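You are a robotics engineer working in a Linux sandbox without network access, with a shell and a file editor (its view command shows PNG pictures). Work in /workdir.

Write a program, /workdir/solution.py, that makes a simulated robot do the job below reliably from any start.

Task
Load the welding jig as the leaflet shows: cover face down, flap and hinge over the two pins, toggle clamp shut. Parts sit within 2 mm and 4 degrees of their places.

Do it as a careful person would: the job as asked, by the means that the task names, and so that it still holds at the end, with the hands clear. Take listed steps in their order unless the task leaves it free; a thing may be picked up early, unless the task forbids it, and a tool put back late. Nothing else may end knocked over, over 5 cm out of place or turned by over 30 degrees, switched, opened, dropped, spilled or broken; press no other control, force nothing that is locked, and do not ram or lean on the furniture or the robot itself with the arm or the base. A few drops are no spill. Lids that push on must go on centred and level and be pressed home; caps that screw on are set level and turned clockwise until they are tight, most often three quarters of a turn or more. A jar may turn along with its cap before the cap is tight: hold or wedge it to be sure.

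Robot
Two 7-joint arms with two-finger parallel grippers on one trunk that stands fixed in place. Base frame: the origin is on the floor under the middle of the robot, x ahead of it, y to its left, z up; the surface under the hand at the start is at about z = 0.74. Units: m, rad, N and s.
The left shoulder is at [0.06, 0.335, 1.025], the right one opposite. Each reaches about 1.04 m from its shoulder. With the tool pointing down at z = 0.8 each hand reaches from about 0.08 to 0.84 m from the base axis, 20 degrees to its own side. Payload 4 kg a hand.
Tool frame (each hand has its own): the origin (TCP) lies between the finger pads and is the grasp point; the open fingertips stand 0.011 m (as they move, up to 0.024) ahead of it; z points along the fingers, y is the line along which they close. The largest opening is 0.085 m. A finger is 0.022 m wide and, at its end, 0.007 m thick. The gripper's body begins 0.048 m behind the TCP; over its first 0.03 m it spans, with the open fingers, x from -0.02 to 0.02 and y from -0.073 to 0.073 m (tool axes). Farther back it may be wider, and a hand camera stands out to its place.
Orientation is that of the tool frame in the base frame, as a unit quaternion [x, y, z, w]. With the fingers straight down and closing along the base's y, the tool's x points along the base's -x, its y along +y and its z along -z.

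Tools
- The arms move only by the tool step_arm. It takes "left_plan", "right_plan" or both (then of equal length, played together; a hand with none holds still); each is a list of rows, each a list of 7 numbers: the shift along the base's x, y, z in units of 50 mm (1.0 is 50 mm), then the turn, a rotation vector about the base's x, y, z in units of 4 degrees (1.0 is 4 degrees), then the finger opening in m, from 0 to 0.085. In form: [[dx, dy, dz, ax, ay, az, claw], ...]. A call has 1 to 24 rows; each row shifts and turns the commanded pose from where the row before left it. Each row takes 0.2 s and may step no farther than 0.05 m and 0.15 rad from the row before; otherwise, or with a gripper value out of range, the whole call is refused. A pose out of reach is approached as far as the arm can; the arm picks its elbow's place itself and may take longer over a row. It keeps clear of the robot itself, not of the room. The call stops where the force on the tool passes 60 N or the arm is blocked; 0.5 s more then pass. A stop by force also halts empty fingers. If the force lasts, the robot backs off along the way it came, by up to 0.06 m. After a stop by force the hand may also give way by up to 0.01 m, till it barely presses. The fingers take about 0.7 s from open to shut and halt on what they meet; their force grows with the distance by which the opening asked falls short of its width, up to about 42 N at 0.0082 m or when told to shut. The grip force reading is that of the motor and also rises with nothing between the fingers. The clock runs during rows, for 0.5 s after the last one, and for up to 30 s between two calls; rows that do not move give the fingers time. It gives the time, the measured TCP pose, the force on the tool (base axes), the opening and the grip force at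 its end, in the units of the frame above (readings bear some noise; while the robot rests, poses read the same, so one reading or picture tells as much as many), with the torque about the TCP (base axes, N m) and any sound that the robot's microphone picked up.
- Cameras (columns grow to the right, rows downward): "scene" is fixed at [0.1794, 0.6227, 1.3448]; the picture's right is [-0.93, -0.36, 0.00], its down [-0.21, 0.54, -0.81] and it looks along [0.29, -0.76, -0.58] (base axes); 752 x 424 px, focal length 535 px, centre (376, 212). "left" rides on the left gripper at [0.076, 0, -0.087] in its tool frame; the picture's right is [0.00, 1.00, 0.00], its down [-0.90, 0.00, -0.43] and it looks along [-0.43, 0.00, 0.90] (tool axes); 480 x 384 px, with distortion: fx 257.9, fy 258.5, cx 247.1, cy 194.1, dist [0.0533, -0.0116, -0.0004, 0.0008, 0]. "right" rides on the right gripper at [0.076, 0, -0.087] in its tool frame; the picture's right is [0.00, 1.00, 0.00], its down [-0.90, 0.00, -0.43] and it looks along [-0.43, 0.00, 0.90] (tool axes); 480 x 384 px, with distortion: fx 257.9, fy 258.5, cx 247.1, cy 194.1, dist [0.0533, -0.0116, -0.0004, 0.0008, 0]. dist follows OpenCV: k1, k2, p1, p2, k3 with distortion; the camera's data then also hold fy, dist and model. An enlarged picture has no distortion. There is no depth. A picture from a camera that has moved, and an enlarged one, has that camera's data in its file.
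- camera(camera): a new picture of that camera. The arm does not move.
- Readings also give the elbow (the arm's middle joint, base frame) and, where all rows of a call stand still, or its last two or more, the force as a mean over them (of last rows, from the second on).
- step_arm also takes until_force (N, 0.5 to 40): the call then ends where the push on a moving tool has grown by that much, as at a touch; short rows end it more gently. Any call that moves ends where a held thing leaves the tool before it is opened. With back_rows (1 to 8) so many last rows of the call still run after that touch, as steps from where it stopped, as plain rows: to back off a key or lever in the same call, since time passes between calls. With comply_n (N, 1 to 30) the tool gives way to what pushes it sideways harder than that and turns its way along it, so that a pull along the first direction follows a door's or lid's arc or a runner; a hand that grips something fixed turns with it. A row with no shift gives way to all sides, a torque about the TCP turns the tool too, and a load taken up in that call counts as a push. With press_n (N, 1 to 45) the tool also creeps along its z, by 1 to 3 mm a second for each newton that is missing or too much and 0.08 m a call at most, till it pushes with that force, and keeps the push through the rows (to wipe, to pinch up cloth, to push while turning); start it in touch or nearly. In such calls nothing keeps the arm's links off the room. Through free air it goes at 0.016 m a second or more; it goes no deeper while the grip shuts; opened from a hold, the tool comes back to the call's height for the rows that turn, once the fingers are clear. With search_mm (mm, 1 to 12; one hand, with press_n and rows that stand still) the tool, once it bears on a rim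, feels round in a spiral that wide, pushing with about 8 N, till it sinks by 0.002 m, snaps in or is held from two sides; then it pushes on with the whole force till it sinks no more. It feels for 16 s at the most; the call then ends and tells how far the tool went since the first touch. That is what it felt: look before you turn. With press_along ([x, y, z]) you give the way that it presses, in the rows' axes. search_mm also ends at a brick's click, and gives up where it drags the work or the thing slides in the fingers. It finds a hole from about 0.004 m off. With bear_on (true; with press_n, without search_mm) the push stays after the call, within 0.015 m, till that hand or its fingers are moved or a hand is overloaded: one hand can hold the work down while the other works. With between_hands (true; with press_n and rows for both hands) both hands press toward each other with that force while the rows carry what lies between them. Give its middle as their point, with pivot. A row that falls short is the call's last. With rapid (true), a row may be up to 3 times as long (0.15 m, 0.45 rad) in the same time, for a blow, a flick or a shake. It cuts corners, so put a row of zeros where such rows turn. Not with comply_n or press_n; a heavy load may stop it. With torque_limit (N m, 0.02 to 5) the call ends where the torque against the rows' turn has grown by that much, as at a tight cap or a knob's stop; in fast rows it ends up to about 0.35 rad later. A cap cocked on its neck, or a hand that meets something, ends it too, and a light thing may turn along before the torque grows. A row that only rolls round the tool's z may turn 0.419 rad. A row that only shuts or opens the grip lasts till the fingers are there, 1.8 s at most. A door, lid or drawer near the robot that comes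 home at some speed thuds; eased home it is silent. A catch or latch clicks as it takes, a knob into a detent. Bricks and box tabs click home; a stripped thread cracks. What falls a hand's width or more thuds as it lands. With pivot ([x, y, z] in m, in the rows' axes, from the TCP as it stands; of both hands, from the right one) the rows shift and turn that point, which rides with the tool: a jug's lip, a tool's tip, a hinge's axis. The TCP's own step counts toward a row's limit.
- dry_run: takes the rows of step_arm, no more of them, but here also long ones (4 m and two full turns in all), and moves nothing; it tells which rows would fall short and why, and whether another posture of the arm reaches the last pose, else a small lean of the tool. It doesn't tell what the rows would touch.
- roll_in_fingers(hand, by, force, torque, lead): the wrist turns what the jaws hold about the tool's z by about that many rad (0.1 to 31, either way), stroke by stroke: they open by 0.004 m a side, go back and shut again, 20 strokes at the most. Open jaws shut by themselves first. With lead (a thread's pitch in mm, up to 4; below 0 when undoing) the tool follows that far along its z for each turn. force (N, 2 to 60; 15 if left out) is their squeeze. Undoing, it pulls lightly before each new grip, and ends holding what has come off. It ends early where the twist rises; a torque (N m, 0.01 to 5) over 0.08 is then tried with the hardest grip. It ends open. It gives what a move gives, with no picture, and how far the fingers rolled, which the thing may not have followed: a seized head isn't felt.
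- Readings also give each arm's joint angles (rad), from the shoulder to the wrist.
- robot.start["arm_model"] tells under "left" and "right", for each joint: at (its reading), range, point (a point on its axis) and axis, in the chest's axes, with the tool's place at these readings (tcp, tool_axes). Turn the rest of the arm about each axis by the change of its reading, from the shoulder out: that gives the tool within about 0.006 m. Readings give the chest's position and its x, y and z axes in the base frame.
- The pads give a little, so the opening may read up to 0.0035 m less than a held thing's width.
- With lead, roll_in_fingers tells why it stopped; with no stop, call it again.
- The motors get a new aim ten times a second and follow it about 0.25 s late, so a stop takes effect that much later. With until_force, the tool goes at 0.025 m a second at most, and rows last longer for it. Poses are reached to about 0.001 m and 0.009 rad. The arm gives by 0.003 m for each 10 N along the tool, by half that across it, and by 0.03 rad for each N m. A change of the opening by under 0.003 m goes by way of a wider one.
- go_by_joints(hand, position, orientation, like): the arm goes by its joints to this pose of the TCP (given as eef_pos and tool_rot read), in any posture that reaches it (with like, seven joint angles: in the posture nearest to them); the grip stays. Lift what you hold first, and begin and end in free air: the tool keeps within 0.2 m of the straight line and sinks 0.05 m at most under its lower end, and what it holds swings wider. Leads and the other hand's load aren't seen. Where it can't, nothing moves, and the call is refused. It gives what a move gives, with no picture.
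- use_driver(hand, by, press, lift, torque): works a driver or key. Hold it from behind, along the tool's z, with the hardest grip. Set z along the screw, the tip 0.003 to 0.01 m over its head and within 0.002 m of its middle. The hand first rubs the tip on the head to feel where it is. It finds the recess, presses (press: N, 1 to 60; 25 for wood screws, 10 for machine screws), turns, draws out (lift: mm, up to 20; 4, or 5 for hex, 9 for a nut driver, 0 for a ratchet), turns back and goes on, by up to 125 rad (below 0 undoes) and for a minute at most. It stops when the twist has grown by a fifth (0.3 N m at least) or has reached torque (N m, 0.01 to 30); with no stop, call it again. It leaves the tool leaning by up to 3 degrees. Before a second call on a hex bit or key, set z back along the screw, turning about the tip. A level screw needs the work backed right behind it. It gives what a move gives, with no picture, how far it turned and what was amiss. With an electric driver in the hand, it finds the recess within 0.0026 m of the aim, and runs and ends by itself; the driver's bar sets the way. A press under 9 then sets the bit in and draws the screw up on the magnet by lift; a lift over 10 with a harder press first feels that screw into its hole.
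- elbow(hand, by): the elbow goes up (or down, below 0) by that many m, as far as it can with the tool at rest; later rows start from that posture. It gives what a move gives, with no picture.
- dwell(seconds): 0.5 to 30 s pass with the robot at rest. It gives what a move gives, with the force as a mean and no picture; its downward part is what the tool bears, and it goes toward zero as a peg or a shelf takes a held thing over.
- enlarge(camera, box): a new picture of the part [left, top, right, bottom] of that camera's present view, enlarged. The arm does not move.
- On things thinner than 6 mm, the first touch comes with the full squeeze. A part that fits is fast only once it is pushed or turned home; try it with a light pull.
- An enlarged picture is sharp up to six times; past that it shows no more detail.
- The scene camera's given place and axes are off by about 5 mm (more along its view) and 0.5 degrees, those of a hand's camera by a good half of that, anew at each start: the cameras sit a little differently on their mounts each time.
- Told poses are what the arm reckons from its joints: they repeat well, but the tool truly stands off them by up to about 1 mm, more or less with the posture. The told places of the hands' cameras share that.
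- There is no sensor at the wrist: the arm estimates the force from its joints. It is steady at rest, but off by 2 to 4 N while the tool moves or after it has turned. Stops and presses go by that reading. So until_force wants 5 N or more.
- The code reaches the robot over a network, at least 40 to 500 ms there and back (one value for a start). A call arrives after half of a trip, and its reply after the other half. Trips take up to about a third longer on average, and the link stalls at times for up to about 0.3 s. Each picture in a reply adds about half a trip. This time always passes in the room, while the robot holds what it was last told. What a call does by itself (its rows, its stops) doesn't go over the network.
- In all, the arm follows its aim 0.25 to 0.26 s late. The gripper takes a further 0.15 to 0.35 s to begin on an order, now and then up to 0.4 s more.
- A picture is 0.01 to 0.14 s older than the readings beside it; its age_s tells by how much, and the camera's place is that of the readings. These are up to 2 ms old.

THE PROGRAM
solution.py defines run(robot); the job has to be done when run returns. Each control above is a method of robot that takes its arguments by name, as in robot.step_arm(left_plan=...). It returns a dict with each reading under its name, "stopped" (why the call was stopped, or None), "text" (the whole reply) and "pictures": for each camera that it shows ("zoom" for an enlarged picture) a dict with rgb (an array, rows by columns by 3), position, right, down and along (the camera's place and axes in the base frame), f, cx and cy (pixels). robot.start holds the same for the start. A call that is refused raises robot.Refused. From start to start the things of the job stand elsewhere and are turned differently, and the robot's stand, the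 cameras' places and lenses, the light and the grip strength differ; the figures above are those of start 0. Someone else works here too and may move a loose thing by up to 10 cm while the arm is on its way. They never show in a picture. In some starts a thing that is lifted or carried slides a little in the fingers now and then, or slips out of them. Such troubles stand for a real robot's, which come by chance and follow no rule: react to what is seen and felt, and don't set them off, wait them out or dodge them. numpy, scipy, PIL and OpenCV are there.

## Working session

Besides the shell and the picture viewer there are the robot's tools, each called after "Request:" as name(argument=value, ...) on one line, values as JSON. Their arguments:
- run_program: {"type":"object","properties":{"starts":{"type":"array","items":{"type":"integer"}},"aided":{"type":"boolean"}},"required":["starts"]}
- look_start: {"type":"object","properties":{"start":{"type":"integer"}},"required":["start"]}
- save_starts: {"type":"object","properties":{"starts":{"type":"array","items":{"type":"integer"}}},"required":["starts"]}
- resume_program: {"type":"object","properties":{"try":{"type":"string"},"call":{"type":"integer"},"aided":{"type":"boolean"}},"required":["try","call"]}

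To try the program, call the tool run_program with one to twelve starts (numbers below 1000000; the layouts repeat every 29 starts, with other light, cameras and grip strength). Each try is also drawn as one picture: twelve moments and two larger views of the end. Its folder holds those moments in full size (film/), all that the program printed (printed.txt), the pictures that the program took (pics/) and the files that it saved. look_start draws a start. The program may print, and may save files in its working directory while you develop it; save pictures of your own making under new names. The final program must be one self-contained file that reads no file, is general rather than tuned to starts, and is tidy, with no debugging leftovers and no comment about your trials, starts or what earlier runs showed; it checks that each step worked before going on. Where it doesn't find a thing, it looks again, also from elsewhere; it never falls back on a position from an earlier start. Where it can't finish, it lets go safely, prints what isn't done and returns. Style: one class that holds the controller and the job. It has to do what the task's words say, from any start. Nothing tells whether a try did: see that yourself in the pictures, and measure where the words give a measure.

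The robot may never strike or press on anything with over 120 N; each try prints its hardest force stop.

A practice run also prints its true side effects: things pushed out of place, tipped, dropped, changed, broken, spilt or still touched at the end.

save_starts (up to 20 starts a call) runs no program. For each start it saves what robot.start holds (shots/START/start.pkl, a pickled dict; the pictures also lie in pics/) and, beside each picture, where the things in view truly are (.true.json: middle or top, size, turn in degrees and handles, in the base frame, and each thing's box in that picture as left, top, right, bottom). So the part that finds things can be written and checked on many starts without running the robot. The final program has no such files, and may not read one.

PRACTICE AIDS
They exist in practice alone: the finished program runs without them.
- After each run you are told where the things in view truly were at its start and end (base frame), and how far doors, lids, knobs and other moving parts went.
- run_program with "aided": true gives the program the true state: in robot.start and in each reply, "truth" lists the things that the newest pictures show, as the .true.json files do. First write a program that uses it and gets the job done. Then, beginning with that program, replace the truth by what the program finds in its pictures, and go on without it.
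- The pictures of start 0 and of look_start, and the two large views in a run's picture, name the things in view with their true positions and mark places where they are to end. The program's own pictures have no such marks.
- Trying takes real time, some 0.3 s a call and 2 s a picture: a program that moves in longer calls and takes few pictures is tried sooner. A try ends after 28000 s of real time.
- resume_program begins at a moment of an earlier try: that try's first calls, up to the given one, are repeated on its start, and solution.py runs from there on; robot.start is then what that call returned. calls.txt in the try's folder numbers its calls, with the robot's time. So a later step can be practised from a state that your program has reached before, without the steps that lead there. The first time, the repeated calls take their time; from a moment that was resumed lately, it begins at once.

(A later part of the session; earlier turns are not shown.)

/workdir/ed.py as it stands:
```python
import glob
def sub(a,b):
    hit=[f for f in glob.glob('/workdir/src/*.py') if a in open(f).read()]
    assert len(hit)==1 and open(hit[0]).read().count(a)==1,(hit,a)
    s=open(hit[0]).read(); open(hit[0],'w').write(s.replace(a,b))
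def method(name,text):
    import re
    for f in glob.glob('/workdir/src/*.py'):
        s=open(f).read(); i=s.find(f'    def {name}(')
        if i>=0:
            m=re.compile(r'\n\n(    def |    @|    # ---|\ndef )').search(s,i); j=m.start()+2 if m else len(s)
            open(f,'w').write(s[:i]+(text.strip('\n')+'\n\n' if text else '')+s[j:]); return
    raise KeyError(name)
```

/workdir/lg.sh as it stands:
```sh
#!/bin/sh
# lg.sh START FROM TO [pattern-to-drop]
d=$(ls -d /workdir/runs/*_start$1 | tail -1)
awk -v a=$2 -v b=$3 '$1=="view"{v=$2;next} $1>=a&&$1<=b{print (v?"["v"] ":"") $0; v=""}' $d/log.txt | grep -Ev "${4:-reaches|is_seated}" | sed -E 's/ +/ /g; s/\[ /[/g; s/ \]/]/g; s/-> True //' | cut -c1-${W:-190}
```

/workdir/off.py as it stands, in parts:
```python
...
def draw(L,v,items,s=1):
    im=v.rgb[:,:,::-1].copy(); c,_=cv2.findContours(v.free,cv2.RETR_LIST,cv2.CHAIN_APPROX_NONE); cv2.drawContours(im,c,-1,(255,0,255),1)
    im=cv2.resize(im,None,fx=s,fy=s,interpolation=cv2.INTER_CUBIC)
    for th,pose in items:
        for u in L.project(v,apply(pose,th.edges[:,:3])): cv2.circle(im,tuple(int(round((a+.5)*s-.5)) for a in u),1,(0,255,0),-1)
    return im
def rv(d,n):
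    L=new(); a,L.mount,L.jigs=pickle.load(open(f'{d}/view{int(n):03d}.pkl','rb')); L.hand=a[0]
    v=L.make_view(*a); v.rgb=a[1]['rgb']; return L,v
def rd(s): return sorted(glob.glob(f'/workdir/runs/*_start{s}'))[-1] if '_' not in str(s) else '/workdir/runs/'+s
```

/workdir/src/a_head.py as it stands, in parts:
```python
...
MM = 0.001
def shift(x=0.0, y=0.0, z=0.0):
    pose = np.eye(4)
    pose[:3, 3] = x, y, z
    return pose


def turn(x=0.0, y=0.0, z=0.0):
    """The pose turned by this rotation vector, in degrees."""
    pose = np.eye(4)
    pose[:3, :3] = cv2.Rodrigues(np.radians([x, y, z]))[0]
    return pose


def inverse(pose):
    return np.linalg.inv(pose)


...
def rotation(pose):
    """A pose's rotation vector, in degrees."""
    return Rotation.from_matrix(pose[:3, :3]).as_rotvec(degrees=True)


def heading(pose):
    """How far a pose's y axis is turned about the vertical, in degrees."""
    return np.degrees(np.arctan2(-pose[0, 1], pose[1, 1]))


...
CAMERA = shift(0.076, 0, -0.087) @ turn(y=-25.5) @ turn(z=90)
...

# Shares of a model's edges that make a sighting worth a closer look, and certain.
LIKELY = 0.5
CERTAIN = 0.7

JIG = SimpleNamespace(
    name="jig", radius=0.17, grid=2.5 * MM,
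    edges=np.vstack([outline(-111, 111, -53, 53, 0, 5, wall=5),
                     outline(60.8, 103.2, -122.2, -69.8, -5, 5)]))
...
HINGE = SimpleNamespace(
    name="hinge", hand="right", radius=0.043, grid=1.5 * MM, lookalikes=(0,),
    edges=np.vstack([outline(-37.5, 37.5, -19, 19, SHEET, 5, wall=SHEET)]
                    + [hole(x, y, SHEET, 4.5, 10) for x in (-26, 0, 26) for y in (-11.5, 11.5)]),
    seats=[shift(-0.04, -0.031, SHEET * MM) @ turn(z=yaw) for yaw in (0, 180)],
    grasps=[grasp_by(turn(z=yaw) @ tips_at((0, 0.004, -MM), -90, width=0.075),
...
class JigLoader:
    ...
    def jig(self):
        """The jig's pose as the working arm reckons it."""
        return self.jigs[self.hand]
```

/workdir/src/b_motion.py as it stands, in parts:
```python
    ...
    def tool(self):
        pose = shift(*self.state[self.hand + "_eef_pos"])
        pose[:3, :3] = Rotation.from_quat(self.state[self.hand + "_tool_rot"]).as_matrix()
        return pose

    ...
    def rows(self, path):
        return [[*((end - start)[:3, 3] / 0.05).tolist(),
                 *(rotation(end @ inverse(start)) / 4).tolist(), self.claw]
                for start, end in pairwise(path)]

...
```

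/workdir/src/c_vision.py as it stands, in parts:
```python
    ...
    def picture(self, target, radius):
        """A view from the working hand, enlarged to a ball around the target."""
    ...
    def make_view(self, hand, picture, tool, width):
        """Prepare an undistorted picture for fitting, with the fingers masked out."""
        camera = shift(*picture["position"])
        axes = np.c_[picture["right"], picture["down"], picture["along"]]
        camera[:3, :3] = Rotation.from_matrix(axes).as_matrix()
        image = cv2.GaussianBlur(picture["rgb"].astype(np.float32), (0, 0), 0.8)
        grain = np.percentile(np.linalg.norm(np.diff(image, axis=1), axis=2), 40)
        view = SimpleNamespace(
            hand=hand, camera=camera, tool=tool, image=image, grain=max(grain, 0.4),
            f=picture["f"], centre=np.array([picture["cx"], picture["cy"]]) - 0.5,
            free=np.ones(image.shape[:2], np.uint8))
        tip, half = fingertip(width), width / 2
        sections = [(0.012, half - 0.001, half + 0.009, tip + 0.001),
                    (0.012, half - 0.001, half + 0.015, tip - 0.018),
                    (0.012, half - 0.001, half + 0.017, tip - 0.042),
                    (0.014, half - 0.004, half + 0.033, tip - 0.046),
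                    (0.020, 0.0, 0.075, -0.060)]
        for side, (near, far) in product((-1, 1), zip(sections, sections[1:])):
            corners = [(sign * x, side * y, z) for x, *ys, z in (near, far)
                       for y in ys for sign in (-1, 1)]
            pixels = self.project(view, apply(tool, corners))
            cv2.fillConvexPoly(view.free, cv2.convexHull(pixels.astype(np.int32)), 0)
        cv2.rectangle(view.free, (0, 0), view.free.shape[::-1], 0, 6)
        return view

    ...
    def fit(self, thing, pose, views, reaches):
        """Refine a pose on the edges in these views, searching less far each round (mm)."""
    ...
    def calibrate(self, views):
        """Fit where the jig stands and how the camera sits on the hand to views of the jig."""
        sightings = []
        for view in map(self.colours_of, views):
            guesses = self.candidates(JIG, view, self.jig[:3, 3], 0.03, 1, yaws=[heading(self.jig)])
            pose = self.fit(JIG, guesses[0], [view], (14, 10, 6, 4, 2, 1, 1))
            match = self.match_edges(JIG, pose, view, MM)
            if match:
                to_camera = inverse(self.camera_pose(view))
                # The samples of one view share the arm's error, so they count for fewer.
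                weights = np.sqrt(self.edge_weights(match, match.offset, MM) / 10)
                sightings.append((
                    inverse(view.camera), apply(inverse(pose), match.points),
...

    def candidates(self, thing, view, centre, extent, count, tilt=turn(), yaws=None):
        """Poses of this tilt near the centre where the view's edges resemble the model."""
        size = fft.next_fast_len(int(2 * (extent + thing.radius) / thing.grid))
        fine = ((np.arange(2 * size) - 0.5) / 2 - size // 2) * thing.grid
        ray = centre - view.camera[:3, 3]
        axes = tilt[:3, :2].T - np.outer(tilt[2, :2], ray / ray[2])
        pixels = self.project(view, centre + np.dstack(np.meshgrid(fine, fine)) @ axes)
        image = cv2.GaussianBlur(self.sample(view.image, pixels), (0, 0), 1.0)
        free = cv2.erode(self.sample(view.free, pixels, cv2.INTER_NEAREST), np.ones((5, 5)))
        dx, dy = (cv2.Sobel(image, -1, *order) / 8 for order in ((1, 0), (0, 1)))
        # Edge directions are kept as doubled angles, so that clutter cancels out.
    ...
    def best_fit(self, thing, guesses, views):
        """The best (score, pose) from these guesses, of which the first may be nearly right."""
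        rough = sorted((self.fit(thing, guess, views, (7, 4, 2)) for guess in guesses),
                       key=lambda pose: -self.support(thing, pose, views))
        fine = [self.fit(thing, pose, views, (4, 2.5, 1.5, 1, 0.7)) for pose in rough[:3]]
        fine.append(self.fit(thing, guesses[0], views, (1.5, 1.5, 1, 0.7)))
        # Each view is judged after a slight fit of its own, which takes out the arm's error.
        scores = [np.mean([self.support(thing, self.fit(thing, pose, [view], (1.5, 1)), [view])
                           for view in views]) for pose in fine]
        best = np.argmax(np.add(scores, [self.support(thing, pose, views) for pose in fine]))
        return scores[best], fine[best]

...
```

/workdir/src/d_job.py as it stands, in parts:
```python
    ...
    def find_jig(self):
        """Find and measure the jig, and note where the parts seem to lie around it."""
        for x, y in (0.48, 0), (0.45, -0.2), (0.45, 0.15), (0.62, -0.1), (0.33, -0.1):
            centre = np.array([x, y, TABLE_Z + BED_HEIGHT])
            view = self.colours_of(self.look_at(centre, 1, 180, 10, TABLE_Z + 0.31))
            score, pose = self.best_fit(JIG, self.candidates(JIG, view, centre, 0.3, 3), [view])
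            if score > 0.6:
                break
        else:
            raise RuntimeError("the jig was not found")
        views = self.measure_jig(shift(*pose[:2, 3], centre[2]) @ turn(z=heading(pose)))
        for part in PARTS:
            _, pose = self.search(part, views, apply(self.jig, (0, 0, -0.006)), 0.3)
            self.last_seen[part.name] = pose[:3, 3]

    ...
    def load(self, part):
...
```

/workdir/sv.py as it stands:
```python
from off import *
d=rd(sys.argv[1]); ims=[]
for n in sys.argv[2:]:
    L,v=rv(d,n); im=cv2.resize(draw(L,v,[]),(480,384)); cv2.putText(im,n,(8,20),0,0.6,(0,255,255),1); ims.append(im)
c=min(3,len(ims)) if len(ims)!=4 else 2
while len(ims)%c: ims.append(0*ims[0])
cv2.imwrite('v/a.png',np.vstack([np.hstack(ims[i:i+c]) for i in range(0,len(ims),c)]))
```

View /workdir/v/a.png

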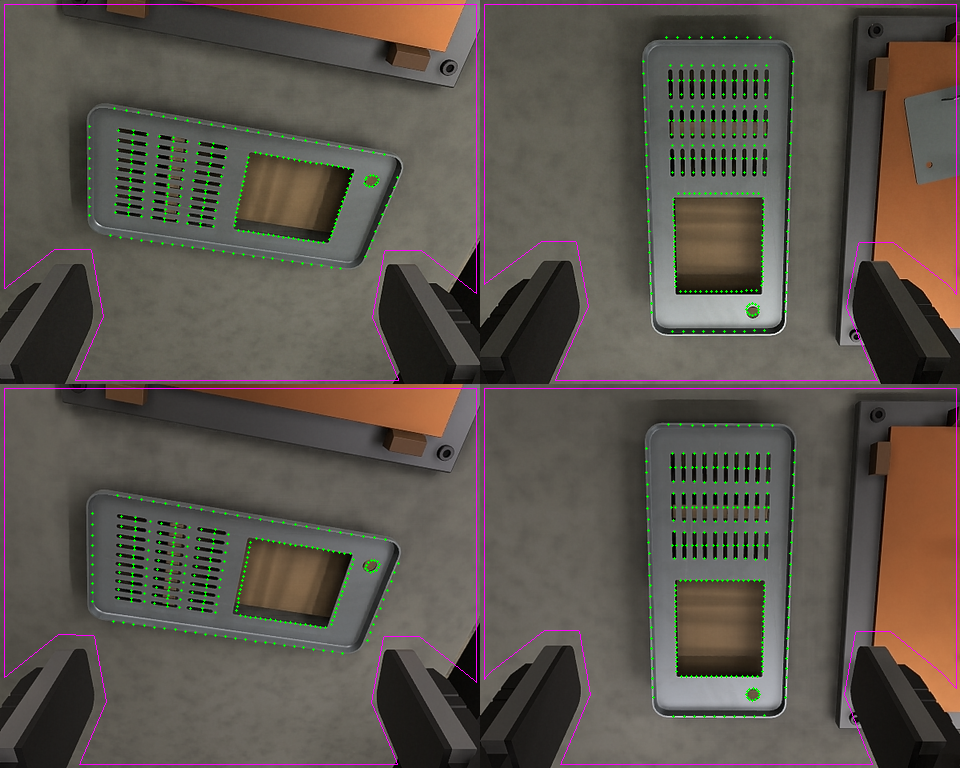

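```bash
cd /workdir && python sv.py 2 2 3 5 6 && ./lg.sh 0 0 400 'reaches|move|best_fit' | head -70
```

```text
[7] 28 calibrate (v2, v3, v4, v5, v6, v7) -> None jig [428.9 -9. 756.] -0.01 mount [-3.3 1.4 -2.1] [0.3 0.2 0.1]
35 feel_bed (v2, v3, v4) -> 0.7555
35 calibrate (v2, v3, v4, v5, v6, v7) -> None jig [428.9 -9. 755.5] -0.01 mount [-3.3 1.2 -1.7] [0.3 0.2 0.1]
35 == locate flap
54 inspect flap [476.7 -12.8 756.9] 0.025 -> (0.9717, J<[47.7 -3.7 -0.2] h-76.6 [-0.3 -0.2]>)
54 == transfer flap J<[47.7 -3.7 -0.2] h-76.6 [-0.3 -0.2]>
54 choose_grasp flap J<[47.7 -3.7 -0.2] h-76.6 [-0.3 -0.2]> (<[60. -100. -5.] h-0.0 [0. 0.]>, <[60. -100. -5.] h180.0 [0. 0.]>) -> (v<[-0. 26. 28.2] h-0.0 [0. -0.]>, J<[60. -100. -5.] h180.0
66 pick flap J<[47.7 -3.7 -0.2] h-76.6 [-0.3 -0.2]> -> True
68 sense_grip flap v<[-0.6 27.5 27.9] h0.0 [-0.9 -0.4]> w0.0011
68 route arr Jv<[60.6 -127.5 52.9] h-180.0 [-0.9 -0.4]> -> (Jv<[60.6 -127.5 52.9] h-180.0 [-0.9 -0.4]>)
72 sense_grip flap v<[-2.7 26.5 32.4] h0.1 [-1.4 -0.7]> w0.0011
72 == lower flap J<[60. -100. -5.] h180.0 [0. 0.]>
73 sense_grip flap v<[-2.7 26.8 32.4] h0.0 [-1.5 -0.9]> w0.0011
75 sense_grip flap v<[-2.7 26.7 32.1] h0.1 [-1.6 -0.9]> w0.0011
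78 sense_grip flap v<[-2.5 26.2 32.5] h0.1 [-1.4 -0.8]> w0.0011
83 == locate flap
88 inspect flap [489.2 -108.3 751.7] 0.025 -> (0.9317, J<[60. -99.4 -5.] h179.8 [0.6 0.2]>)
88 == locate cover
[23] 111 calibrate (v18, v19, v20, v21, v22, v23) -> None jig [429.5 -11. 755.5] 0.03 mount [1.1 -1.3 0.8] [0.2 -0. -0.1]
118 feel_bed (v18, v19, v20) -> 0.7562
118 calibrate (v18, v19, v20, v21, v22, v23) -> None jig [429.5 -11. 756.2] 0.02 mount [1.1 -1. 0.2] [0.2 -0. -0.1]
125 inspect cover [428.7 166.6 759.2] 0.025 -> (0.854, J<[-0. 174.9 4.2] h-0.0 [0. -0.5]>)
125 == transfer cover J<[-0. 174.9 4.2] h-0.0 [0. -0.5]>
125 choose_grasp cover J<[-0. 174.9 4.2] h-0.0 [0. -0.5]> (<[0. 0. 0.] h-0.0 [0. 0.]>) -> (v<[0. 51.5 26.2] h180.0 [0. -0.]>, J<[0. 0. 0.] h0.0 [0. 0.]>)
139 pick cover J<[-0. 174.9 4.2] h-0.0 [0. -0.5]> -> True
140 sense_grip cover v<[-0.8 53.9 26.1] h179.6 [2.6 0.5]> w0.0011
140 route arr Jv<[-0.8 53.9 51.1] h179.6 [2.6 0.5]> -> (Jv<[-0.8 53.9 51.1] h179.6 [2.6 0.5]>)
144 sense_grip cover v<[-0.8 54.1 25.4] h179.9 [3.8 0.2]> w0.0011
144 == lower cover J<[0. 0. 0.] h0.0 [0. 0.]>
146 sense_grip cover v<[-0.6 54. 25.2] h179.8 [3.9 0.2]> w0.0011
147 sense_grip cover v<[-0.4 54.1 25.1] h179.9 [4. 0.2]> w0.0011
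148 sense_grip cover v<[-0.7 54.1 25.6] h179.8 [4. 0.3]> w0.0011
150 sense_grip cover v<[-0.5 53.9 25.1] h179.8 [4. 0.3]> w0.0011
153 sense_grip cover v<[-0.7 53.8 25.1] h179.9 [4. 0.1]> w0.0011
158 == locate cover
164 inspect cover [429.2 -11. 756.9] 0.025 -> (0.8298, J<[-0.2 -0.1 1.2] h-0.4 [1.4 0.]>)
164 == locate flap
175 inspect flap [488.9 -108.4 750.5] 0.025 -> (0.9247, J<[60.1 -99.5 -4.8] h179.8 [0.1 0.2]>)
175 == transfer flap J<[60.1 -99.5 -4.8] h179.8 [0.1 0.2]>
175 choose_grasp flap J<[60.1 -99.5 -4.8] h179.8 [0.1 0.2]> (<[-40. 0. 0.] h-0.0 [0. 0.]>) -> (v<[-0. 26. 28.2] h-0.0 [0. -0.]>, J<[-40. 0. 0.] h0.0 [0. 0.]>)
187 pick flap J<[60.1 -99.5 -4.8] h179.8 [0.1 0.2]> -> True
189 sense_grip flap v<[-0.5 26.4 28.2] h0.0 [-1. 0.3]> w0.0011
189 route arr Jv<[-40.5 26.4 53.2] h0.0 [-1. 0.3]> -> (Jv<[30. -20. 52.7] h179.8 [-0.1 0.2]>, Jv<[-40.5 26.4 53.2] h0.0 [-1. 0.3]>)
195 sense_grip flap -> False v<[-0.5 26.4 28.2] h0.0 [-1. 0.3]> w0.0
195 == set_down 
200 == locate flap
206 inspect flap [387.7 -13. 779.7] 0.025 -> (0.919, J<[-40.4 -0.7 6.6] h-69.0 [-2.8 -5.8]>)
206 == transfer flap J<[-40.4 -0.7 6.6] h-69.0 [-2.8 -5.8]>
206 choose_grasp flap J<[-40.4 -0.7 6.6] h-69.0 [-2.8 -5.8]> (<[-40. 0. 0.] h-0.0 [0. 0.]>) -> (v<[-0. 26. 28.2] h-0.0 [0. -0.]>, J<[-40. 0. 0.] h0.0 [0. 0.]>)
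220 pick flap J<[-40.4 -0.7 6.6] h-69.0 [-2.8 -5.8]> -> True
221 sense_grip flap v<[-0.2 27.9 31.3] h-0.0 [-2. -0.3]> w0.0011
221 route arr Jv<[-40.2 27.9 56.3] h-0.0 [-2. -0.3]> -> (Jv<[-40.2 27.9 56.3] h-0.0 [-2. -0.3]>)
224 sense_grip flap v<[0.5 25.6 32.5] h-0.2 [-0.8 -0.6]> w0.0011
224 == lower flap J<[-40. 0. 0.] h0.0 [0. 0.]>
226 sense_grip flap v<[0.8 26.4 31.6] h0.0 [-1.9 -0.6]> w0.0011
228 sense_grip flap v<[1. 25.9 31.1] h0.1 [-1.7 -0.9]> w0.0011
229 sense_grip flap v<[1. 25.9 31.4] h0.1 [-1.6 -0.9]> w0.0011
232 sense_grip flap v<[0.4 24.8 32.5] h0.7 [0.5 -2.1]> w0.0011
235 sense_grip flap v<[0.7 26.1 31.5] h-0.0 [-1.3 -0.7]> w0.0011
236 sense_grip flap v<[0.6 26.1 31.3] h0.2 [-1.8 -1.]> w0.0011
237 sense_grip flap v<[1. 26. 32.7] h-0.1 [-1.2 -0.2]> w0.0011
239 sense_grip flap v<[1. 25.8 31.6] h0.1 [-1.4 -0.9]> w0.0011
242 sense_grip flap v<[-0. 23.6 33.5] h0.8 [1.7 -2.3]> w0.0011
244 sense_grip flap v<[0.6 26.4 32.1] h-0.0 [-1.5 -0.6]> w0.0011
246 sense_grip flap v<[0.6 26.5 32.2] h-0.1 [-1.8 -0.5]> w0.0011
247 sense_grip flap v<[0.6 26.8 32.2] h-0.1 [-1.6 -0.5]> w0.0011
250 sense_grip flap v<[0.7 25.7 31.3] h0.3 [-0.6 -1.3]> w0.0011
253 sense_grip flap v<[0.7 25.5 30.6] h0.3 [-1.7 -1.6]> w0.0011
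254 sense_grip flap v<[0.5 25.7 28.9] h0.9 [-2.6 -2.5]> w0.0011
256 sense_grip flap v<[0.8 24.9 28.8] h0.9 [-1.8 -2.4]> w0.0011
```

View /workdir/v/a.png

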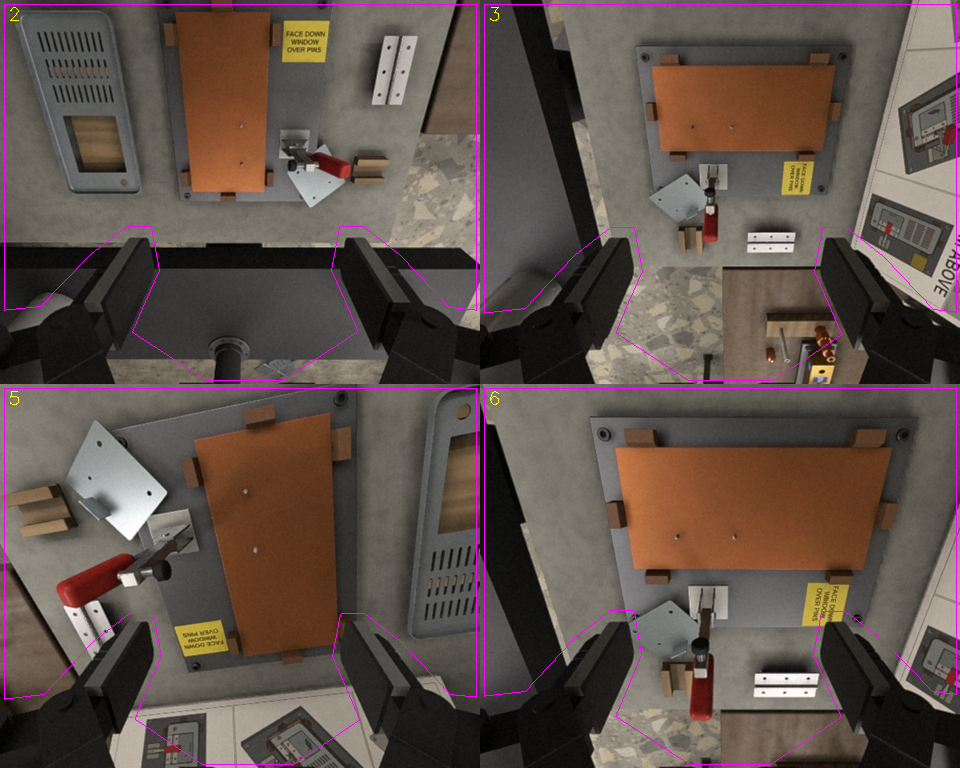

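```bash
cd /workdir && ./lg.sh 0 224 262 'reaches' | cut -c1-150 | head -48; echo; ./lg.sh 0 262 700 'reaches|move|best_fit' | cut -c1-150
```

```text
[43] 224 move Jv<[-40.2 27.9 56.3] h-0.0 [-2. -0.3]> err [-0.1 -1. 0.2] [-0. -0. -0.2] F[-0.8, 1.0, 2.4] w0.0011 
[44] 224 best_fit flap -> (0.683, J<[-41.9 0.1 25.6] h-3.8 [-11.8 1.8]>)
224 best_fit flap -> (0.9182, J<[-41. 0.6 24.5] h-0.1 [-1.3 0.3]>)
224 sense_grip flap v<[0.5 25.6 32.5] h-0.2 [-0.8 -0.6]> w0.0011
224 == lower flap J<[-40. 0. 0.] h0.0 [0. 0.]>
 226 move Jv<[-39.5 25.6 46.5] h-0.2 [-0.8 -0.6]> err [0. 0.2 0.5] [-0. -0.4 0.4] F[-1.1, 1.6, 3.3] w0.0011 
[45] 226 best_fit flap -> (0.9494, J<[-39.9 -0. 15.] h0.2 [1.1 -0.5]>)
226 sense_grip flap v<[0.8 26.4 31.6] h0.0 [-1.9 -0.6]> w0.0011
 228 move Jv<[-39.2 26.4 45.6] h0.0 [-1.9 -0.6]> err [0.1 -0.3 -0.6] [0. 0.2 -0.1] F[-1.1, 1.2, 2.7] w0.0011 
[46] 228 best_fit flap -> (0.9296, J<[-40.4 0.2 14.] h-0.2 [-0.1 0.5]>)
228 sense_grip flap v<[1. 25.9 31.1] h0.1 [-1.7 -0.9]> w0.0011
 229 move Jv<[-39. 25.9 45.1] h0.1 [-1.7 -0.9]> err [-0.1 0.2 -0.2] [0.1 -0.1 0.2] F[-1.3, 1.0, 1.9] w0.0011 
[47] 229 best_fit flap -> (0.9345, J<[-40.1 0.2 13.6] h0.2 [0. 0.]>)
229 sense_grip flap v<[1. 25.9 31.4] h0.1 [-1.6 -0.9]> w0.0011
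 232 move Jv<[-39. 25.9 30.9] h0.1 [-1.6 -0.9]> -> False err [0.2 0.6 2.8] [0. 0.1 -0.2] F[-0.6, 0.3, 1.5] w0.0011 STOP row 10: the force on the tool 
[48] 232 best_fit flap -> (0.8965, J<[-40.3 0.5 2.1] h-0.8 [-2.1 1.3]>)
232 sense_grip flap v<[0.4 24.8 32.5] h0.7 [0.5 -2.1]> w0.0011
 234 move Jv<[-38.8 26.5 47.6] h-0.1 [-1.6 -0.8]> err [-0.2 -0.1 0.1] [-0. -0.1 0.] F[-0.6, 0.2, -0.4] w0.0011 
 235 move Jv<[-39.6 24.8 46.5] h0.7 [0.5 -2.1]> err [0.1 -0.1 -0.4] [0.1 0.3 -0.] F[-0.7, -0.1, 0.0] w0.0011 
[49] 235 best_fit flap -> (0.9345, J<[-39.2 -0.4 13.8] h0.7 [1.9 -1.1]>)
235 sense_grip flap v<[0.7 26.1 31.5] h-0.0 [-1.3 -0.7]> w0.0011
 236 move Jv<[-39.3 26.1 45.5] h-0.0 [-1.3 -0.7]> err [-0.6 -0. 0.5] [-0.2 -0.2 0.4] F[0.1, -0.5, -0.5] w0.0011 
[50] 236 best_fit flap -> (0.9474, J<[-40.5 0.2 14.5] h0.1 [0.3 0.1]>)
236 sense_grip flap v<[0.6 26.1 31.3] h0.2 [-1.8 -1.]> w0.0011
 237 move Jv<[-39.4 26.1 45.3] h0.2 [-1.8 -1.]> err [0.8 0.1 -0.6] [0.3 0.1 0.1] F[-0.1, -0.5, -1.0] w0.0011 
[51] 237 best_fit flap -> (0.922, J<[-39.1 0. 12.2] h0.5 [-0.3 -0.7]>)
237 sense_grip flap v<[1. 26. 32.7] h-0.1 [-1.2 -0.2]> w0.0011
 239 move Jv<[-39. 26. 46.7] h-0.1 [-1.2 -0.2]> err [-0.4 0.1 -0.] [-0.4 -0.2 -0.1] F[-1.2, 0.2, -1.1] w0.0011 
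[52] 239 best_fit flap -> (0.9269, J<[-40.8 0.2 15.1] h-0.3 [-0.2 0.4]>)
239 sense_grip flap v<[1. 25.8 31.6] h0.1 [-1.4 -0.9]> w0.0011
 242 move Jv<[-39. 25.8 31.1] h0.1 [-1.4 -0.9]> err [0. 0.3 2.3] [-0.2 0.2 -0.3] F[-0.6, -0.7, 4.2] w0.0011 
[53] 242 best_fit flap -> (0.9052, J<[-40.3 0.6 1.3] h-1.0 [-3.3 1.6]>)
242 sense_grip flap v<[-0. 23.6 33.5] h0.8 [1.7 -2.3]> w0.0011
 243 move Jv<[-39. 26.1 47.4] h-0.2 [-1.6 -0.7]> err [-0.6 -0.1 -1.6] [0. 0.2 -0.] F[0.4, -1.2, 0.3] w0.0011 
 244 move Jv<[-40. 24.6 47.5] h0.8 [1.7 -2.3]> err [0.4 -0.3 -0.1] [0. -0.2 -0.1] F[-0.7, -0.7, -0.4] w0.0011 
[54] 244 best_fit flap -> (0.9371, J<[-38.8 -0.3 13.9] h0.8 [3.2 -1.9]>)
244 sense_grip flap v<[0.6 26.4 32.1] h-0.0 [-1.5 -0.6]> w0.0011
 246 move Jv<[-39.4 27.4 46.1] h-0.0 [-1.5 -0.6]> err [0.1 0.3 -0.1] [0.2 -0.1 0.2] F[0.1, -0.5, -0.2] w0.0011 
[55] 246 best_fit flap -> (0.9471, J<[-39.7 1.5 13.5] h0.3 [0.4 -0.2]>)
246 sense_grip flap v<[0.6 26.5 32.2] h-0.1 [-1.8 -0.5]> w0.0011
 247 move Jv<[-39.4 27.5 46.2] h-0.1 [-1.8 -0.5]> err [0.1 0.2 -0.] [0.3 0.1 -0.3] F[-0.2, -1.0, -0.1] w0.0011 
[56] 247 best_fit flap -> (0.9439, J<[-40.2 1. 13.9] h-0.2 [0.1 0.2]>)
247 sense_grip flap v<[0.6 26.8 32.2] h-0.1 [-1.6 -0.5]> w0.0011
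 250 move Jv<[-39.4 27.8 31.7] h-0.1 [-1.6 -0.5]> err [0. -0.7 1.7] [-0.5 -0. -0.1] F[-1.0, -2.9, 4.1] w0.0011 
[57] 250 best_fit flap -> (0.8775, J<[-40.7 0.6 2.9] h-0.5 [-1.5 0.7]>)
250 sense_grip flap v<[0.7 25.7 31.3] h0.3 [-0.6 -1.3]> w0.0011
 252 move Jv<[-39.4 27.1 47.4] h-0.2 [-2.2 -0.6]> err [-0.4 0.3 -1.3] [0.1 0.1 -0.1] F[0.2, -0.6, -0.8] w0.0011 
 253 move Jv<[-39.3 24.7 45.3] h0.3 [-0.6 -1.3]> err [-0.1 0. 0.2] [0.1 0.1 0.3] F[0.0, 0.4, -0.9] w0.0011 

264 sense_grip flap v<[0.3 24.1 28.7] h1.0 [1.3 -3.3]> w0.0015
266 sense_grip flap v<[0.6 24.5 29.6] h0.7 [1.3 -2.6]> w0.0011
267 sense_grip flap v<[0.7 25.7 31.1] h0.1 [-0.2 -1.6]> w0.0011
268 sense_grip flap v<[0.6 26.4 32.1] h0.0 [-1.5 -1.3]> w0.0011
271 sense_grip flap v<[0.2 24.9 31.9] h0.6 [0.6 -2.6]> w0.0011
274 sense_grip flap v<[0.5 26.4 32.1] h-0.1 [-1.7 -1.2]> w0.0011
275 sense_grip flap v<[0.9 26.6 32.5] h-0.1 [-1.3 -1.]> w0.0011
277 sense_grip flap v<[0.6 26.1 31.6] h0.0 [-1.5 -1.5]> w0.0011
279 sense_grip flap v<[1.9 24.5 31.5] h0.7 [0.5 -1.7]> w0.0011
282 == set_down 
288 == locate flap
296 inspect flap [388.3 -8.8 757.1] 0.025 -> (0.8684, J<[-40.8 0.3 -0.5] h0.2 [0.6 0.1]>)
296 == locate hinge
303 inspect hinge [478.7 -213.6 756.] 0.025 -> (0.9621, J<[50.4 -205.1 0.3] h0.0 [-0.1 0.1]>)
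303 == transfer hinge J<[50.4 -205.1 0.3] h0.0 [-0.1 0.1]>
303 choose_grasp hinge J<[50.4 -205.1 0.3] h0.0 [-0.1 0.1]> (<[-40. -31. 1.2] h-0.0 [0. 0.]>, <[-40. -31. 1.2] h180.0 [0. 0.]>) -> (v<[-0. 4. 13.8] h-
315 pick hinge J<[50.4 -205.1 0.3] h0.0 [-0.1 0.1]> -> True
317 sense_grip hinge -> False v<[-0.2 3.4 14.2] h-90.3 [-0.2 -0.]> w0.0601
317 == set_down 
321 == locate hinge
327 inspect hinge [479.2 -213.8 778.5] 0.025 -> (0.9623, J<[48.2 -204. 0.] h-0.4 [-0.1 0.1]>)
327 == transfer hinge J<[48.2 -204. 0.] h-0.4 [-0.1 0.1]>
327 choose_grasp hinge J<[48.2 -204. 0.] h-0.4 [-0.1 0.1]> (<[-40. -31. 1.2] h-0.0 [0. 0.]>, <[-40. -31. 1.2] h180.0 [0. 0.]>) -> (v<[-0. -4. 13.8] h9
340 pick hinge J<[48.2 -204. 0.] h-0.4 [-0.1 0.1]> -> True
342 sense_grip hinge v<[1.7 -3.5 14.1] h90.4 [1.1 -0.1]> w0.0752
342 route arr Jv<[-41.7 -27.5 39.1] h-89.6 [1.1 -0.1]> -> (Jv<[30. -20. 39.1] h-89.6 [1.1 -0.1]>, Jv<[-41.7 -27.5 39.1] h-89.6 [1.1 -0.1]>)
350 sense_grip hinge -> False v<[1.7 -3.5 14.1] h90.4 [1.1 -0.1]> w0.0752
350 == set_down 
357 == locate hinge
362 inspect hinge [389.4 -39.8 781.6] 0.025 -> (0.9072, J<[-42.7 -30.4 6.4] h0.2 [14.8 -0.]>)
362 == transfer hinge J<[-42.7 -30.4 6.4] h0.2 [14.8 -0.]>
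```

```bash
cd /workdir && ./lg.sh 0 312 319 'reaches' | cut -c1-170;  ./lg.sh 0 340 363 'reaches' | cut -c1-170
```

```text
[76] 313 move Jv<[50.4 -201. 14.1] h-90.0 [-0.1 -0.1]> err [-0.2 -0.6 0.4] [-0. 0.2 -0.3] F[0.1, -1.2, 0.7] w0.0851 
 315 move F[0.5, -1.0, 1.9] w0.0748 
315 pick hinge J<[50.4 -205.1 0.3] h0.0 [-0.1 0.1]> -> True
 317 move Jv<[50.4 -201.6 38.1] h-90.3 [-0.1 -0.1]> -> False err [-0.1 0.3 -0.8] [0. 0.2 -0.] F[1.2, -1.5, 0.3] w0.0601 STOP row 5: the held thing left the tool; the comm
317 sense_grip hinge -> False v<[-0.2 3.4 14.2] h-90.3 [-0.2 -0.]> w0.0601
317 == set_down 
 319 move F[1.0, -1.3, 0.6] w0.0851 
[79] 340 move F[-0.2, 1.7, 2.3] w0.0752 
340 pick hinge J<[48.2 -204. 0.] h-0.4 [-0.1 0.1]> -> True
 342 move Jv<[48.9 -207.8 38.] h89.8 [-0. 0.2]> err [-0.1 -0.6 -0.6] [0. -0. -0.] F[-0.6, 1.1, 0.0] w0.0752 
[80] 342 best_fit hinge -> (0.9464, J<[47.4 -205. 23.3] h-0.5 [-0.3 -1.1]>)
342 sense_grip hinge v<[1.7 -3.5 14.1] h90.4 [1.1 -0.1]> w0.0752
342 route arr Jv<[-41.7 -27.5 39.1] h-89.6 [1.1 -0.1]> -> (Jv<[30. -20. 39.1] h-89.6 [1.1 -0.1]>, Jv<[-41.7 -27.5 39.1] h-89.6 [1.1 -0.1]>)
 350 move Jv<[30. -20. 39.1] h-89.6 [1.1 -0.1]> Jv<[-41.7 -27.5 39.1] h-89.6 [1.1 -0.1]> err [0.5 0.2 1.1] [-0. -0.2 0.1] F[-0.1, 1.1, -1.1] w0.0752 
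[81] 350 best_fit hinge -> (0.5886, J<[-38. -30.6 26.2] h179.6 [-0.1 -0.4]>)
350 best_fit hinge -> (0.6687, J<[-39.7 -26.9 17.5] h179.2 [-13.2 -1.2]>)
350 sense_grip hinge -> False v<[1.7 -3.5 14.1] h90.4 [1.1 -0.1]> w0.0752
350 == set_down 
 352 move Jv<[-41.3 -27.3 -1.3] h-89.5 [1.3 -0.2]> -> False err [0. -0.2 24.7] [0. -0. -0.] F[-0.2, 1.3, 1.7] w0.0752 STOP row 8: the force on the tool changed by as much
 354 move F[0.0, 1.6, 0.8] w0.0851 
 356 move Jv<[-41.7 -27.5 43.5] h-89.5 [1.3 -0.2]> err [0.5 0. 0.3] [0. -0. -0.] F[-0.2, 0.3, -0.1] w0.0851 
 357 move Jv<[-43.5 -27.2 123.5] h-89.5 [1.3 -0.2]> Jv<[-43.5 -27.2 160.] h-89.5 [1.3 -0.2]> err [-0.9 0.2 -0.3] [-0. 0. 0.2] F[0.1, -0.9, 0.9] w0.0851 
357 == locate hinge
 358 move Jv<[-39.5 -47.3 160.] h-90.0 [-0. 20.]> err [0.3 -0.1 -0.6] [0. 0. -0.] F[-0.2, 0.2, 0.8] w0.0851 
[82] 362 move Jv<[14.2 -21.3 160.] h-170.0 [0. -5.]> err [-0.3 0.4 -0.5] [0.1 0.1 -0.2] F[0.9, -1.5, -1.3] w0.0851 
[83] 362 best_fit hinge -> (0.9069, J<[-42.7 -30.4 6.4] h0.2 [14.8 -0.]>)
362 best_fit hinge -> (0.9072, J<[-42.7 -30.4 6.4] h0.2 [14.8 -0.]>)
362 inspect hinge [389.4 -39.8 781.6] 0.025 -> (0.9072, J<[-42.7 -30.4 6.4] h0.2 [14.8 -0.]>)
362 == transfer hinge J<[-42.7 -30.4 6.4] h0.2 [14.8 -0.]>
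```

```bash
cd /workdir && python sv.py 0 80 81 82 83
```

```text
(no output)
```

View /workdir/v/a.png

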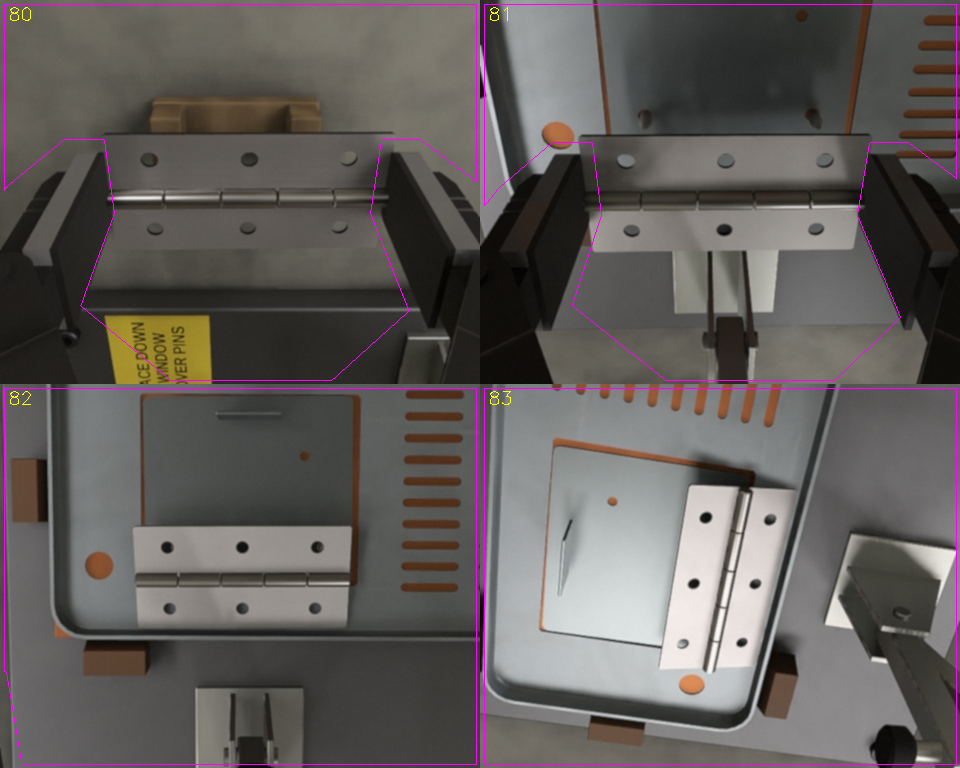

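```bash
cd /workdir && cat > t13.py <<'E'
from off import *
d=rd(0); L,v0=rv(d,80); L,v=rv(d,81)
s,p=L.best_fit(HINGE,[L.jig@shift(.0474,-.205,.0233)],[v0]); g=inverse(v0.tool)@p; print(s,g[:3,3]*1000)
held=v.tool@g
print((inverse(v0.tool)@v0.camera)[:3,3]*1000,(inverse(v.tool)@v.camera)[:3,3]*1000, rotation(inverse(v0.tool)@v0.camera),rotation(inverse(v.tool)@v.camera),v.f,v0.f,v.centre,v0.centre)
s,q=L.best_fit(HINGE,[held],[v]); print(s,(inverse(held)@q)[:3,3]*1000,rotation(inverse(held)@q))
cv2.imwrite('v/a.png',np.hstack([draw(L,v,[(HINGE,held)],2)[200:600,150:850],draw(L,v,[(HINGE,q)],2)[200:600,150:850]]))
E
python t13.py
```

```text
0.9487116760841433 [-3.54  1.41 14.2 ]
[ 75.95   1.19 -85.99] [ 76.38  -1.41 -85.98] [-20.03 -19.87  88.21] [-19.95 -20.02  88.29] 462.1 462.2 [234.8  90.5] [238.2  88.8]
0.9768315415558695 [ 2.98 -0.23 -0.14] [ 0.49 -0.01 -0.05]
```

View /workdir/v/a.png

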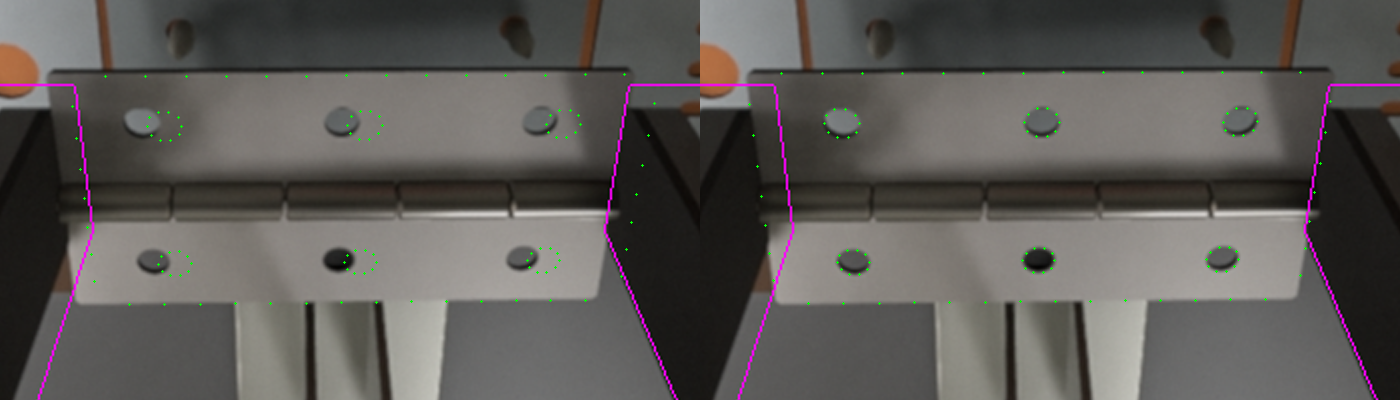

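```bash
cd /workdir && cat > t14.py <<'E'
from off import *
for s in (0,1,2,3,5,6):
  d=rd(s); rows={'left':[],'right':[]}
  for f in sorted(glob.glob(d+'/view*.pkl')):
    (hand,p,tool,w),_,_=pickle.load(open(f,'rb'))
    rows[hand].append((tool,np.array(p['position']),np.c_[p['right'],p['down'],p['along']]))
  for h,R in rows.items():
    if not R: continue
    A=np.vstack([np.c_[t[:3,:3],np.eye(3)[:,:2]] for t,_,_ in R]); b=np.concatenate([p-t[:3,3] for t,p,_ in R])
    x=np.linalg.lstsq(A,b,rcond=None)[0]; r=(b-A@x).reshape(-1,3)*1000
    x0=np.linalg.lstsq(A[:,:3],b,rcond=None)[0]; r0=(b-A[:,:3]@x0).reshape(-1,3)*1000
    print(s,h,len(R),x*1000,r.std(0),np.abs(r).max(0),'|',x0*1000,r0.std(0),np.abs(r0).max(0))
    if s==0 and h=='right':
        for (t,_,_),e in list(zip(R,r0))[-14:]: print('   ',round(heading(t)),t[:3,3],e)
E
python t14.py
```

```text
0 left 18 [ 76.29   0.12 -86.67  -0.71  -0.95] [0.15 0.11 0.18] [0.26 0.28 0.39] | [ 76.14   0.83 -86.61] [0.27 0.54 0.18] [0.78 1.66 0.45]
0 right 65 [ 76.34   0.01 -86.12  -1.3    0.  ] [0.17 0.2  0.13] [0.49 0.44 0.28] | [ 76.63  -0.3  -86.12] [0.3  0.37 0.14] [1.98 0.68 0.29]
    0 [0.39 0.02 0.8 ] [-0.88  0.12 -0.  ]
    0 [0.39 0.02 0.79] [-1.06  0.59  0.11]
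    -90 [ 0.39 -0.02  0.91] [-1.05 -0.54  0.12]
    -170 [0.44 0.   0.92] [-1.33 -0.47 -0.15]
    -170 [ 0.54 -0.2   0.92] [-1.52 -0.28 -0.05]
    -90 [ 0.48 -0.23  0.92] [-1.1  -0.67 -0.27]
    -90 [ 0.48 -0.21  0.8 ] [-0.5  -0.23 -0.18]
    -90 [ 0.48 -0.23  0.91] [-1.22 -0.59 -0.24]
    -170 [ 0.53 -0.2   0.91] [-1.59 -0.28 -0.23]
    89 [ 0.48 -0.22  0.8 ] [-1.33  0.48  0.06]
    90 [ 0.48 -0.22  0.79] [-1.48  0.68 -0.14]
    -90 [ 0.39 -0.04  0.8 ] [-1.1  -0.26 -0.17]
    -90 [ 0.39 -0.06  0.91] [-1.1  -0.27 -0.17]
    -170 [ 0.44 -0.03  0.92] [-1.57 -0.31  0.07]
1 left 32 [ 76.32   0.   -86.7    1.21   0.21] [0.18 0.13 0.16] [0.34 0.28 0.32] | [ 76.69  -0.75 -86.77] [0.28 0.57 0.2 ] [1.4  1.05 0.52]
1 right 29 [ 76.25  -0.03 -86.16   0.83  -0.93] [0.15 0.19 0.14] [0.3  0.35 0.26] | [ 76.12   0.78 -86.3 ] [0.43 0.49 0.14] [1.1  1.83 0.39]
2 left 18 [ 76.33  -0.01 -86.76  -0.21  -0.81] [0.16 0.17 0.19] [0.36 0.35 0.34] | [ 76.42   0.49 -86.7 ] [0.31 0.35 0.19] [0.66 1.39 0.31]
2 right 90 [ 76.3    0.01 -86.33  -0.72  -0.27] [0.16 0.18 0.15] [0.41 0.38 0.35] | [ 75.82  -0.14 -86.32] [0.29 0.34 0.17] [1.6  0.81 0.41]
3 left 15 [ 76.38  -0.12 -86.72   0.09  -0.94] [0.24 0.18 0.2 ] [0.69 0.36 0.43] | [ 76.7    0.29 -86.66] [0.44 0.29 0.23] [0.68 1.23 0.49]
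3 right 55 [ 76.35   0.01 -86.26  -0.87  -0.55] [0.18 0.16 0.19] [0.44 0.46 0.5 ] | [ 76.23  -0.33 -86.28] [0.27 0.31 0.19] [1.31 1.17 0.47]
5 left 27 [ 76.41  -0.08 -86.72   0.4    0.77] [0.22 0.2  0.24] [0.59 0.45 0.68] | [ 76.47  -0.67 -86.76] [0.32 0.42 0.24] [0.71 1.53 0.58]
5 right 112 [ 76.33  -0.01 -86.28   0.89  -0.01] [0.22 0.19 0.2 ] [1.2  0.65 0.61] | [ 76.04   0.13 -86.22] [0.34 0.25 0.21] [1.64 0.6  0.65]
6 left 28 [ 76.34  -0.04 -86.64   1.16   0.35] [0.16 0.16 0.15] [0.38 0.45 0.27] | [ 76.61  -0.81 -86.73] [0.33 0.54 0.17] [1.48 1.09 0.39]
6 right 29 [ 76.31  -0.06 -86.07   0.98  -0.94] [0.18 0.2  0.17] [0.49 0.47 0.37] | [ 76.24   0.84 -86.21] [0.47 0.54 0.17] [1.17 1.8  0.48]
```

```bash
cd /workdir && python - <<'E'
from ed import *
sub('''        camera = shift(*picture["position"])
''','''        camera = tool @ CAMERA
''')
sub('''guesses = self.candidates(JIG, view, self.jig[:3, 3], 0.03, 1, yaws=[heading(self.jig)])''','''guesses = self.candidates(JIG, view, self.jig, 0.03, 1, yaws=[0])''')
sub('''    def candidates(self, thing, view, centre, extent, count, tilt=turn(), yaws=None):
        """Poses of this tilt near the centre where the view's edges resemble the model."""
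''','''    def candidates(self, thing, view, plane, extent, count, yaws=None):
        """Poses parallel to a plane and at its height where the view resembles the model."""
        centre, tilt = plane[:3, 3], shift(*-plane[:3, 3]) @ plane
''')
sub('''self.fit(thing, pose, [view], (1.5, 1)), [view])''','''self.fit(thing, pose, [view], (3, 1.5, 1)), [view])''')
method('search','''
    def search(self, part, views, guess, extent, thorough=True):
        """The best supported (score, pose) of a part around a guess."""
        slope = 1 / part.radius
        leaning = [turn(slope * np.cos(way), slope * np.sin(way))
                   for way in np.arange(8) * np.pi / 4]
        pose = guess
        for planes in [shift()], leaning + [shift(z=z * MM) for z in (-18, -9, 9, 18)]:
            guesses = [self.fit(part, found, [view], (5, 3))
                       for view in views for plane in shift(*guess[:3, 3]) @ planes
                       for found in self.candidates(part, view, plane, extent, 3)]
            for others in guesses, []:
                turned = [each @ turn(z=yaw) for each in [pose] + others for yaw in part.lookalikes]
                score, pose = self.best_fit(part, turned, views)
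            if score > CLEAR or not thorough:
                break
        return score, pose
''')
sub('''# Shares of a model's edges that make a sighting worth a closer look, and certain.
LIKELY = 0.5
CERTAIN = 0.7
''','''# Shares of a model's edges that make a sighting worth a closer look, good enough, and clear.
LIKELY = 0.5
CERTAIN = 0.7
CLEAR = 0.82
''')
sub('''self.candidates(JIG, view, centre, 0.3, 3), [view])''','''self.candidates(JIG, view, shift(*centre), 0.3, 3), [view])''')
E
cat t1.py; ls t*.py
```

```text
from off import *
def one(d):
    L=new(); t0=time.time()
    V=[L.colours_of(lv(L,d,'C%d'%i)) for i in range(5)]
    piv=V[0].T['clamp']['pivot']; J=np.array([piv[0]+0.04,piv[1]+0.088,0.756])
    c=L.candidates(JIG,V[0],np.array([0.5,0,0.756]),0.3,3)
    sup=[L.best_fit(JIG,[g],V[:1])[0] for g in c]
    L.jig=c[0]; e0=(L.jig[:3,3]-J)*1000
    L.calibrate('right',V,True)
    s=L.support(JIG,L.jig,V)
    L.calibrate('left',[L.colours_of(lv(L,d,'L%d'%i,'left')) for i in range(2)],False)
    pickle.dump((L.jig,L.mount),open(d+'/cal.pk','wb'))
    m=L.mount['right']; l=L.mount['left']
    return f"{d[-7:]} {np.array(sup)} {e0[:2]} -> {(L.jig[:2,3]-J[:2])*1000} {heading(L.jig):.2f} s{s:.2f} {m[:3,3]*1000} {rotation(m)} L {l[:3,3]*1000} {rotation(l)} g{V[0].grain:.1f} {time.time()-t0:.1f}s"
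for r in Pool(2).imap(one,DIRS): print(r)
t1.py
t10.py
t11.py
t12.py
t13.py
t14.py
t2.py
t3.py
t4.py
t5.py
t6.py
t7.py
t8.py
t9.py
```

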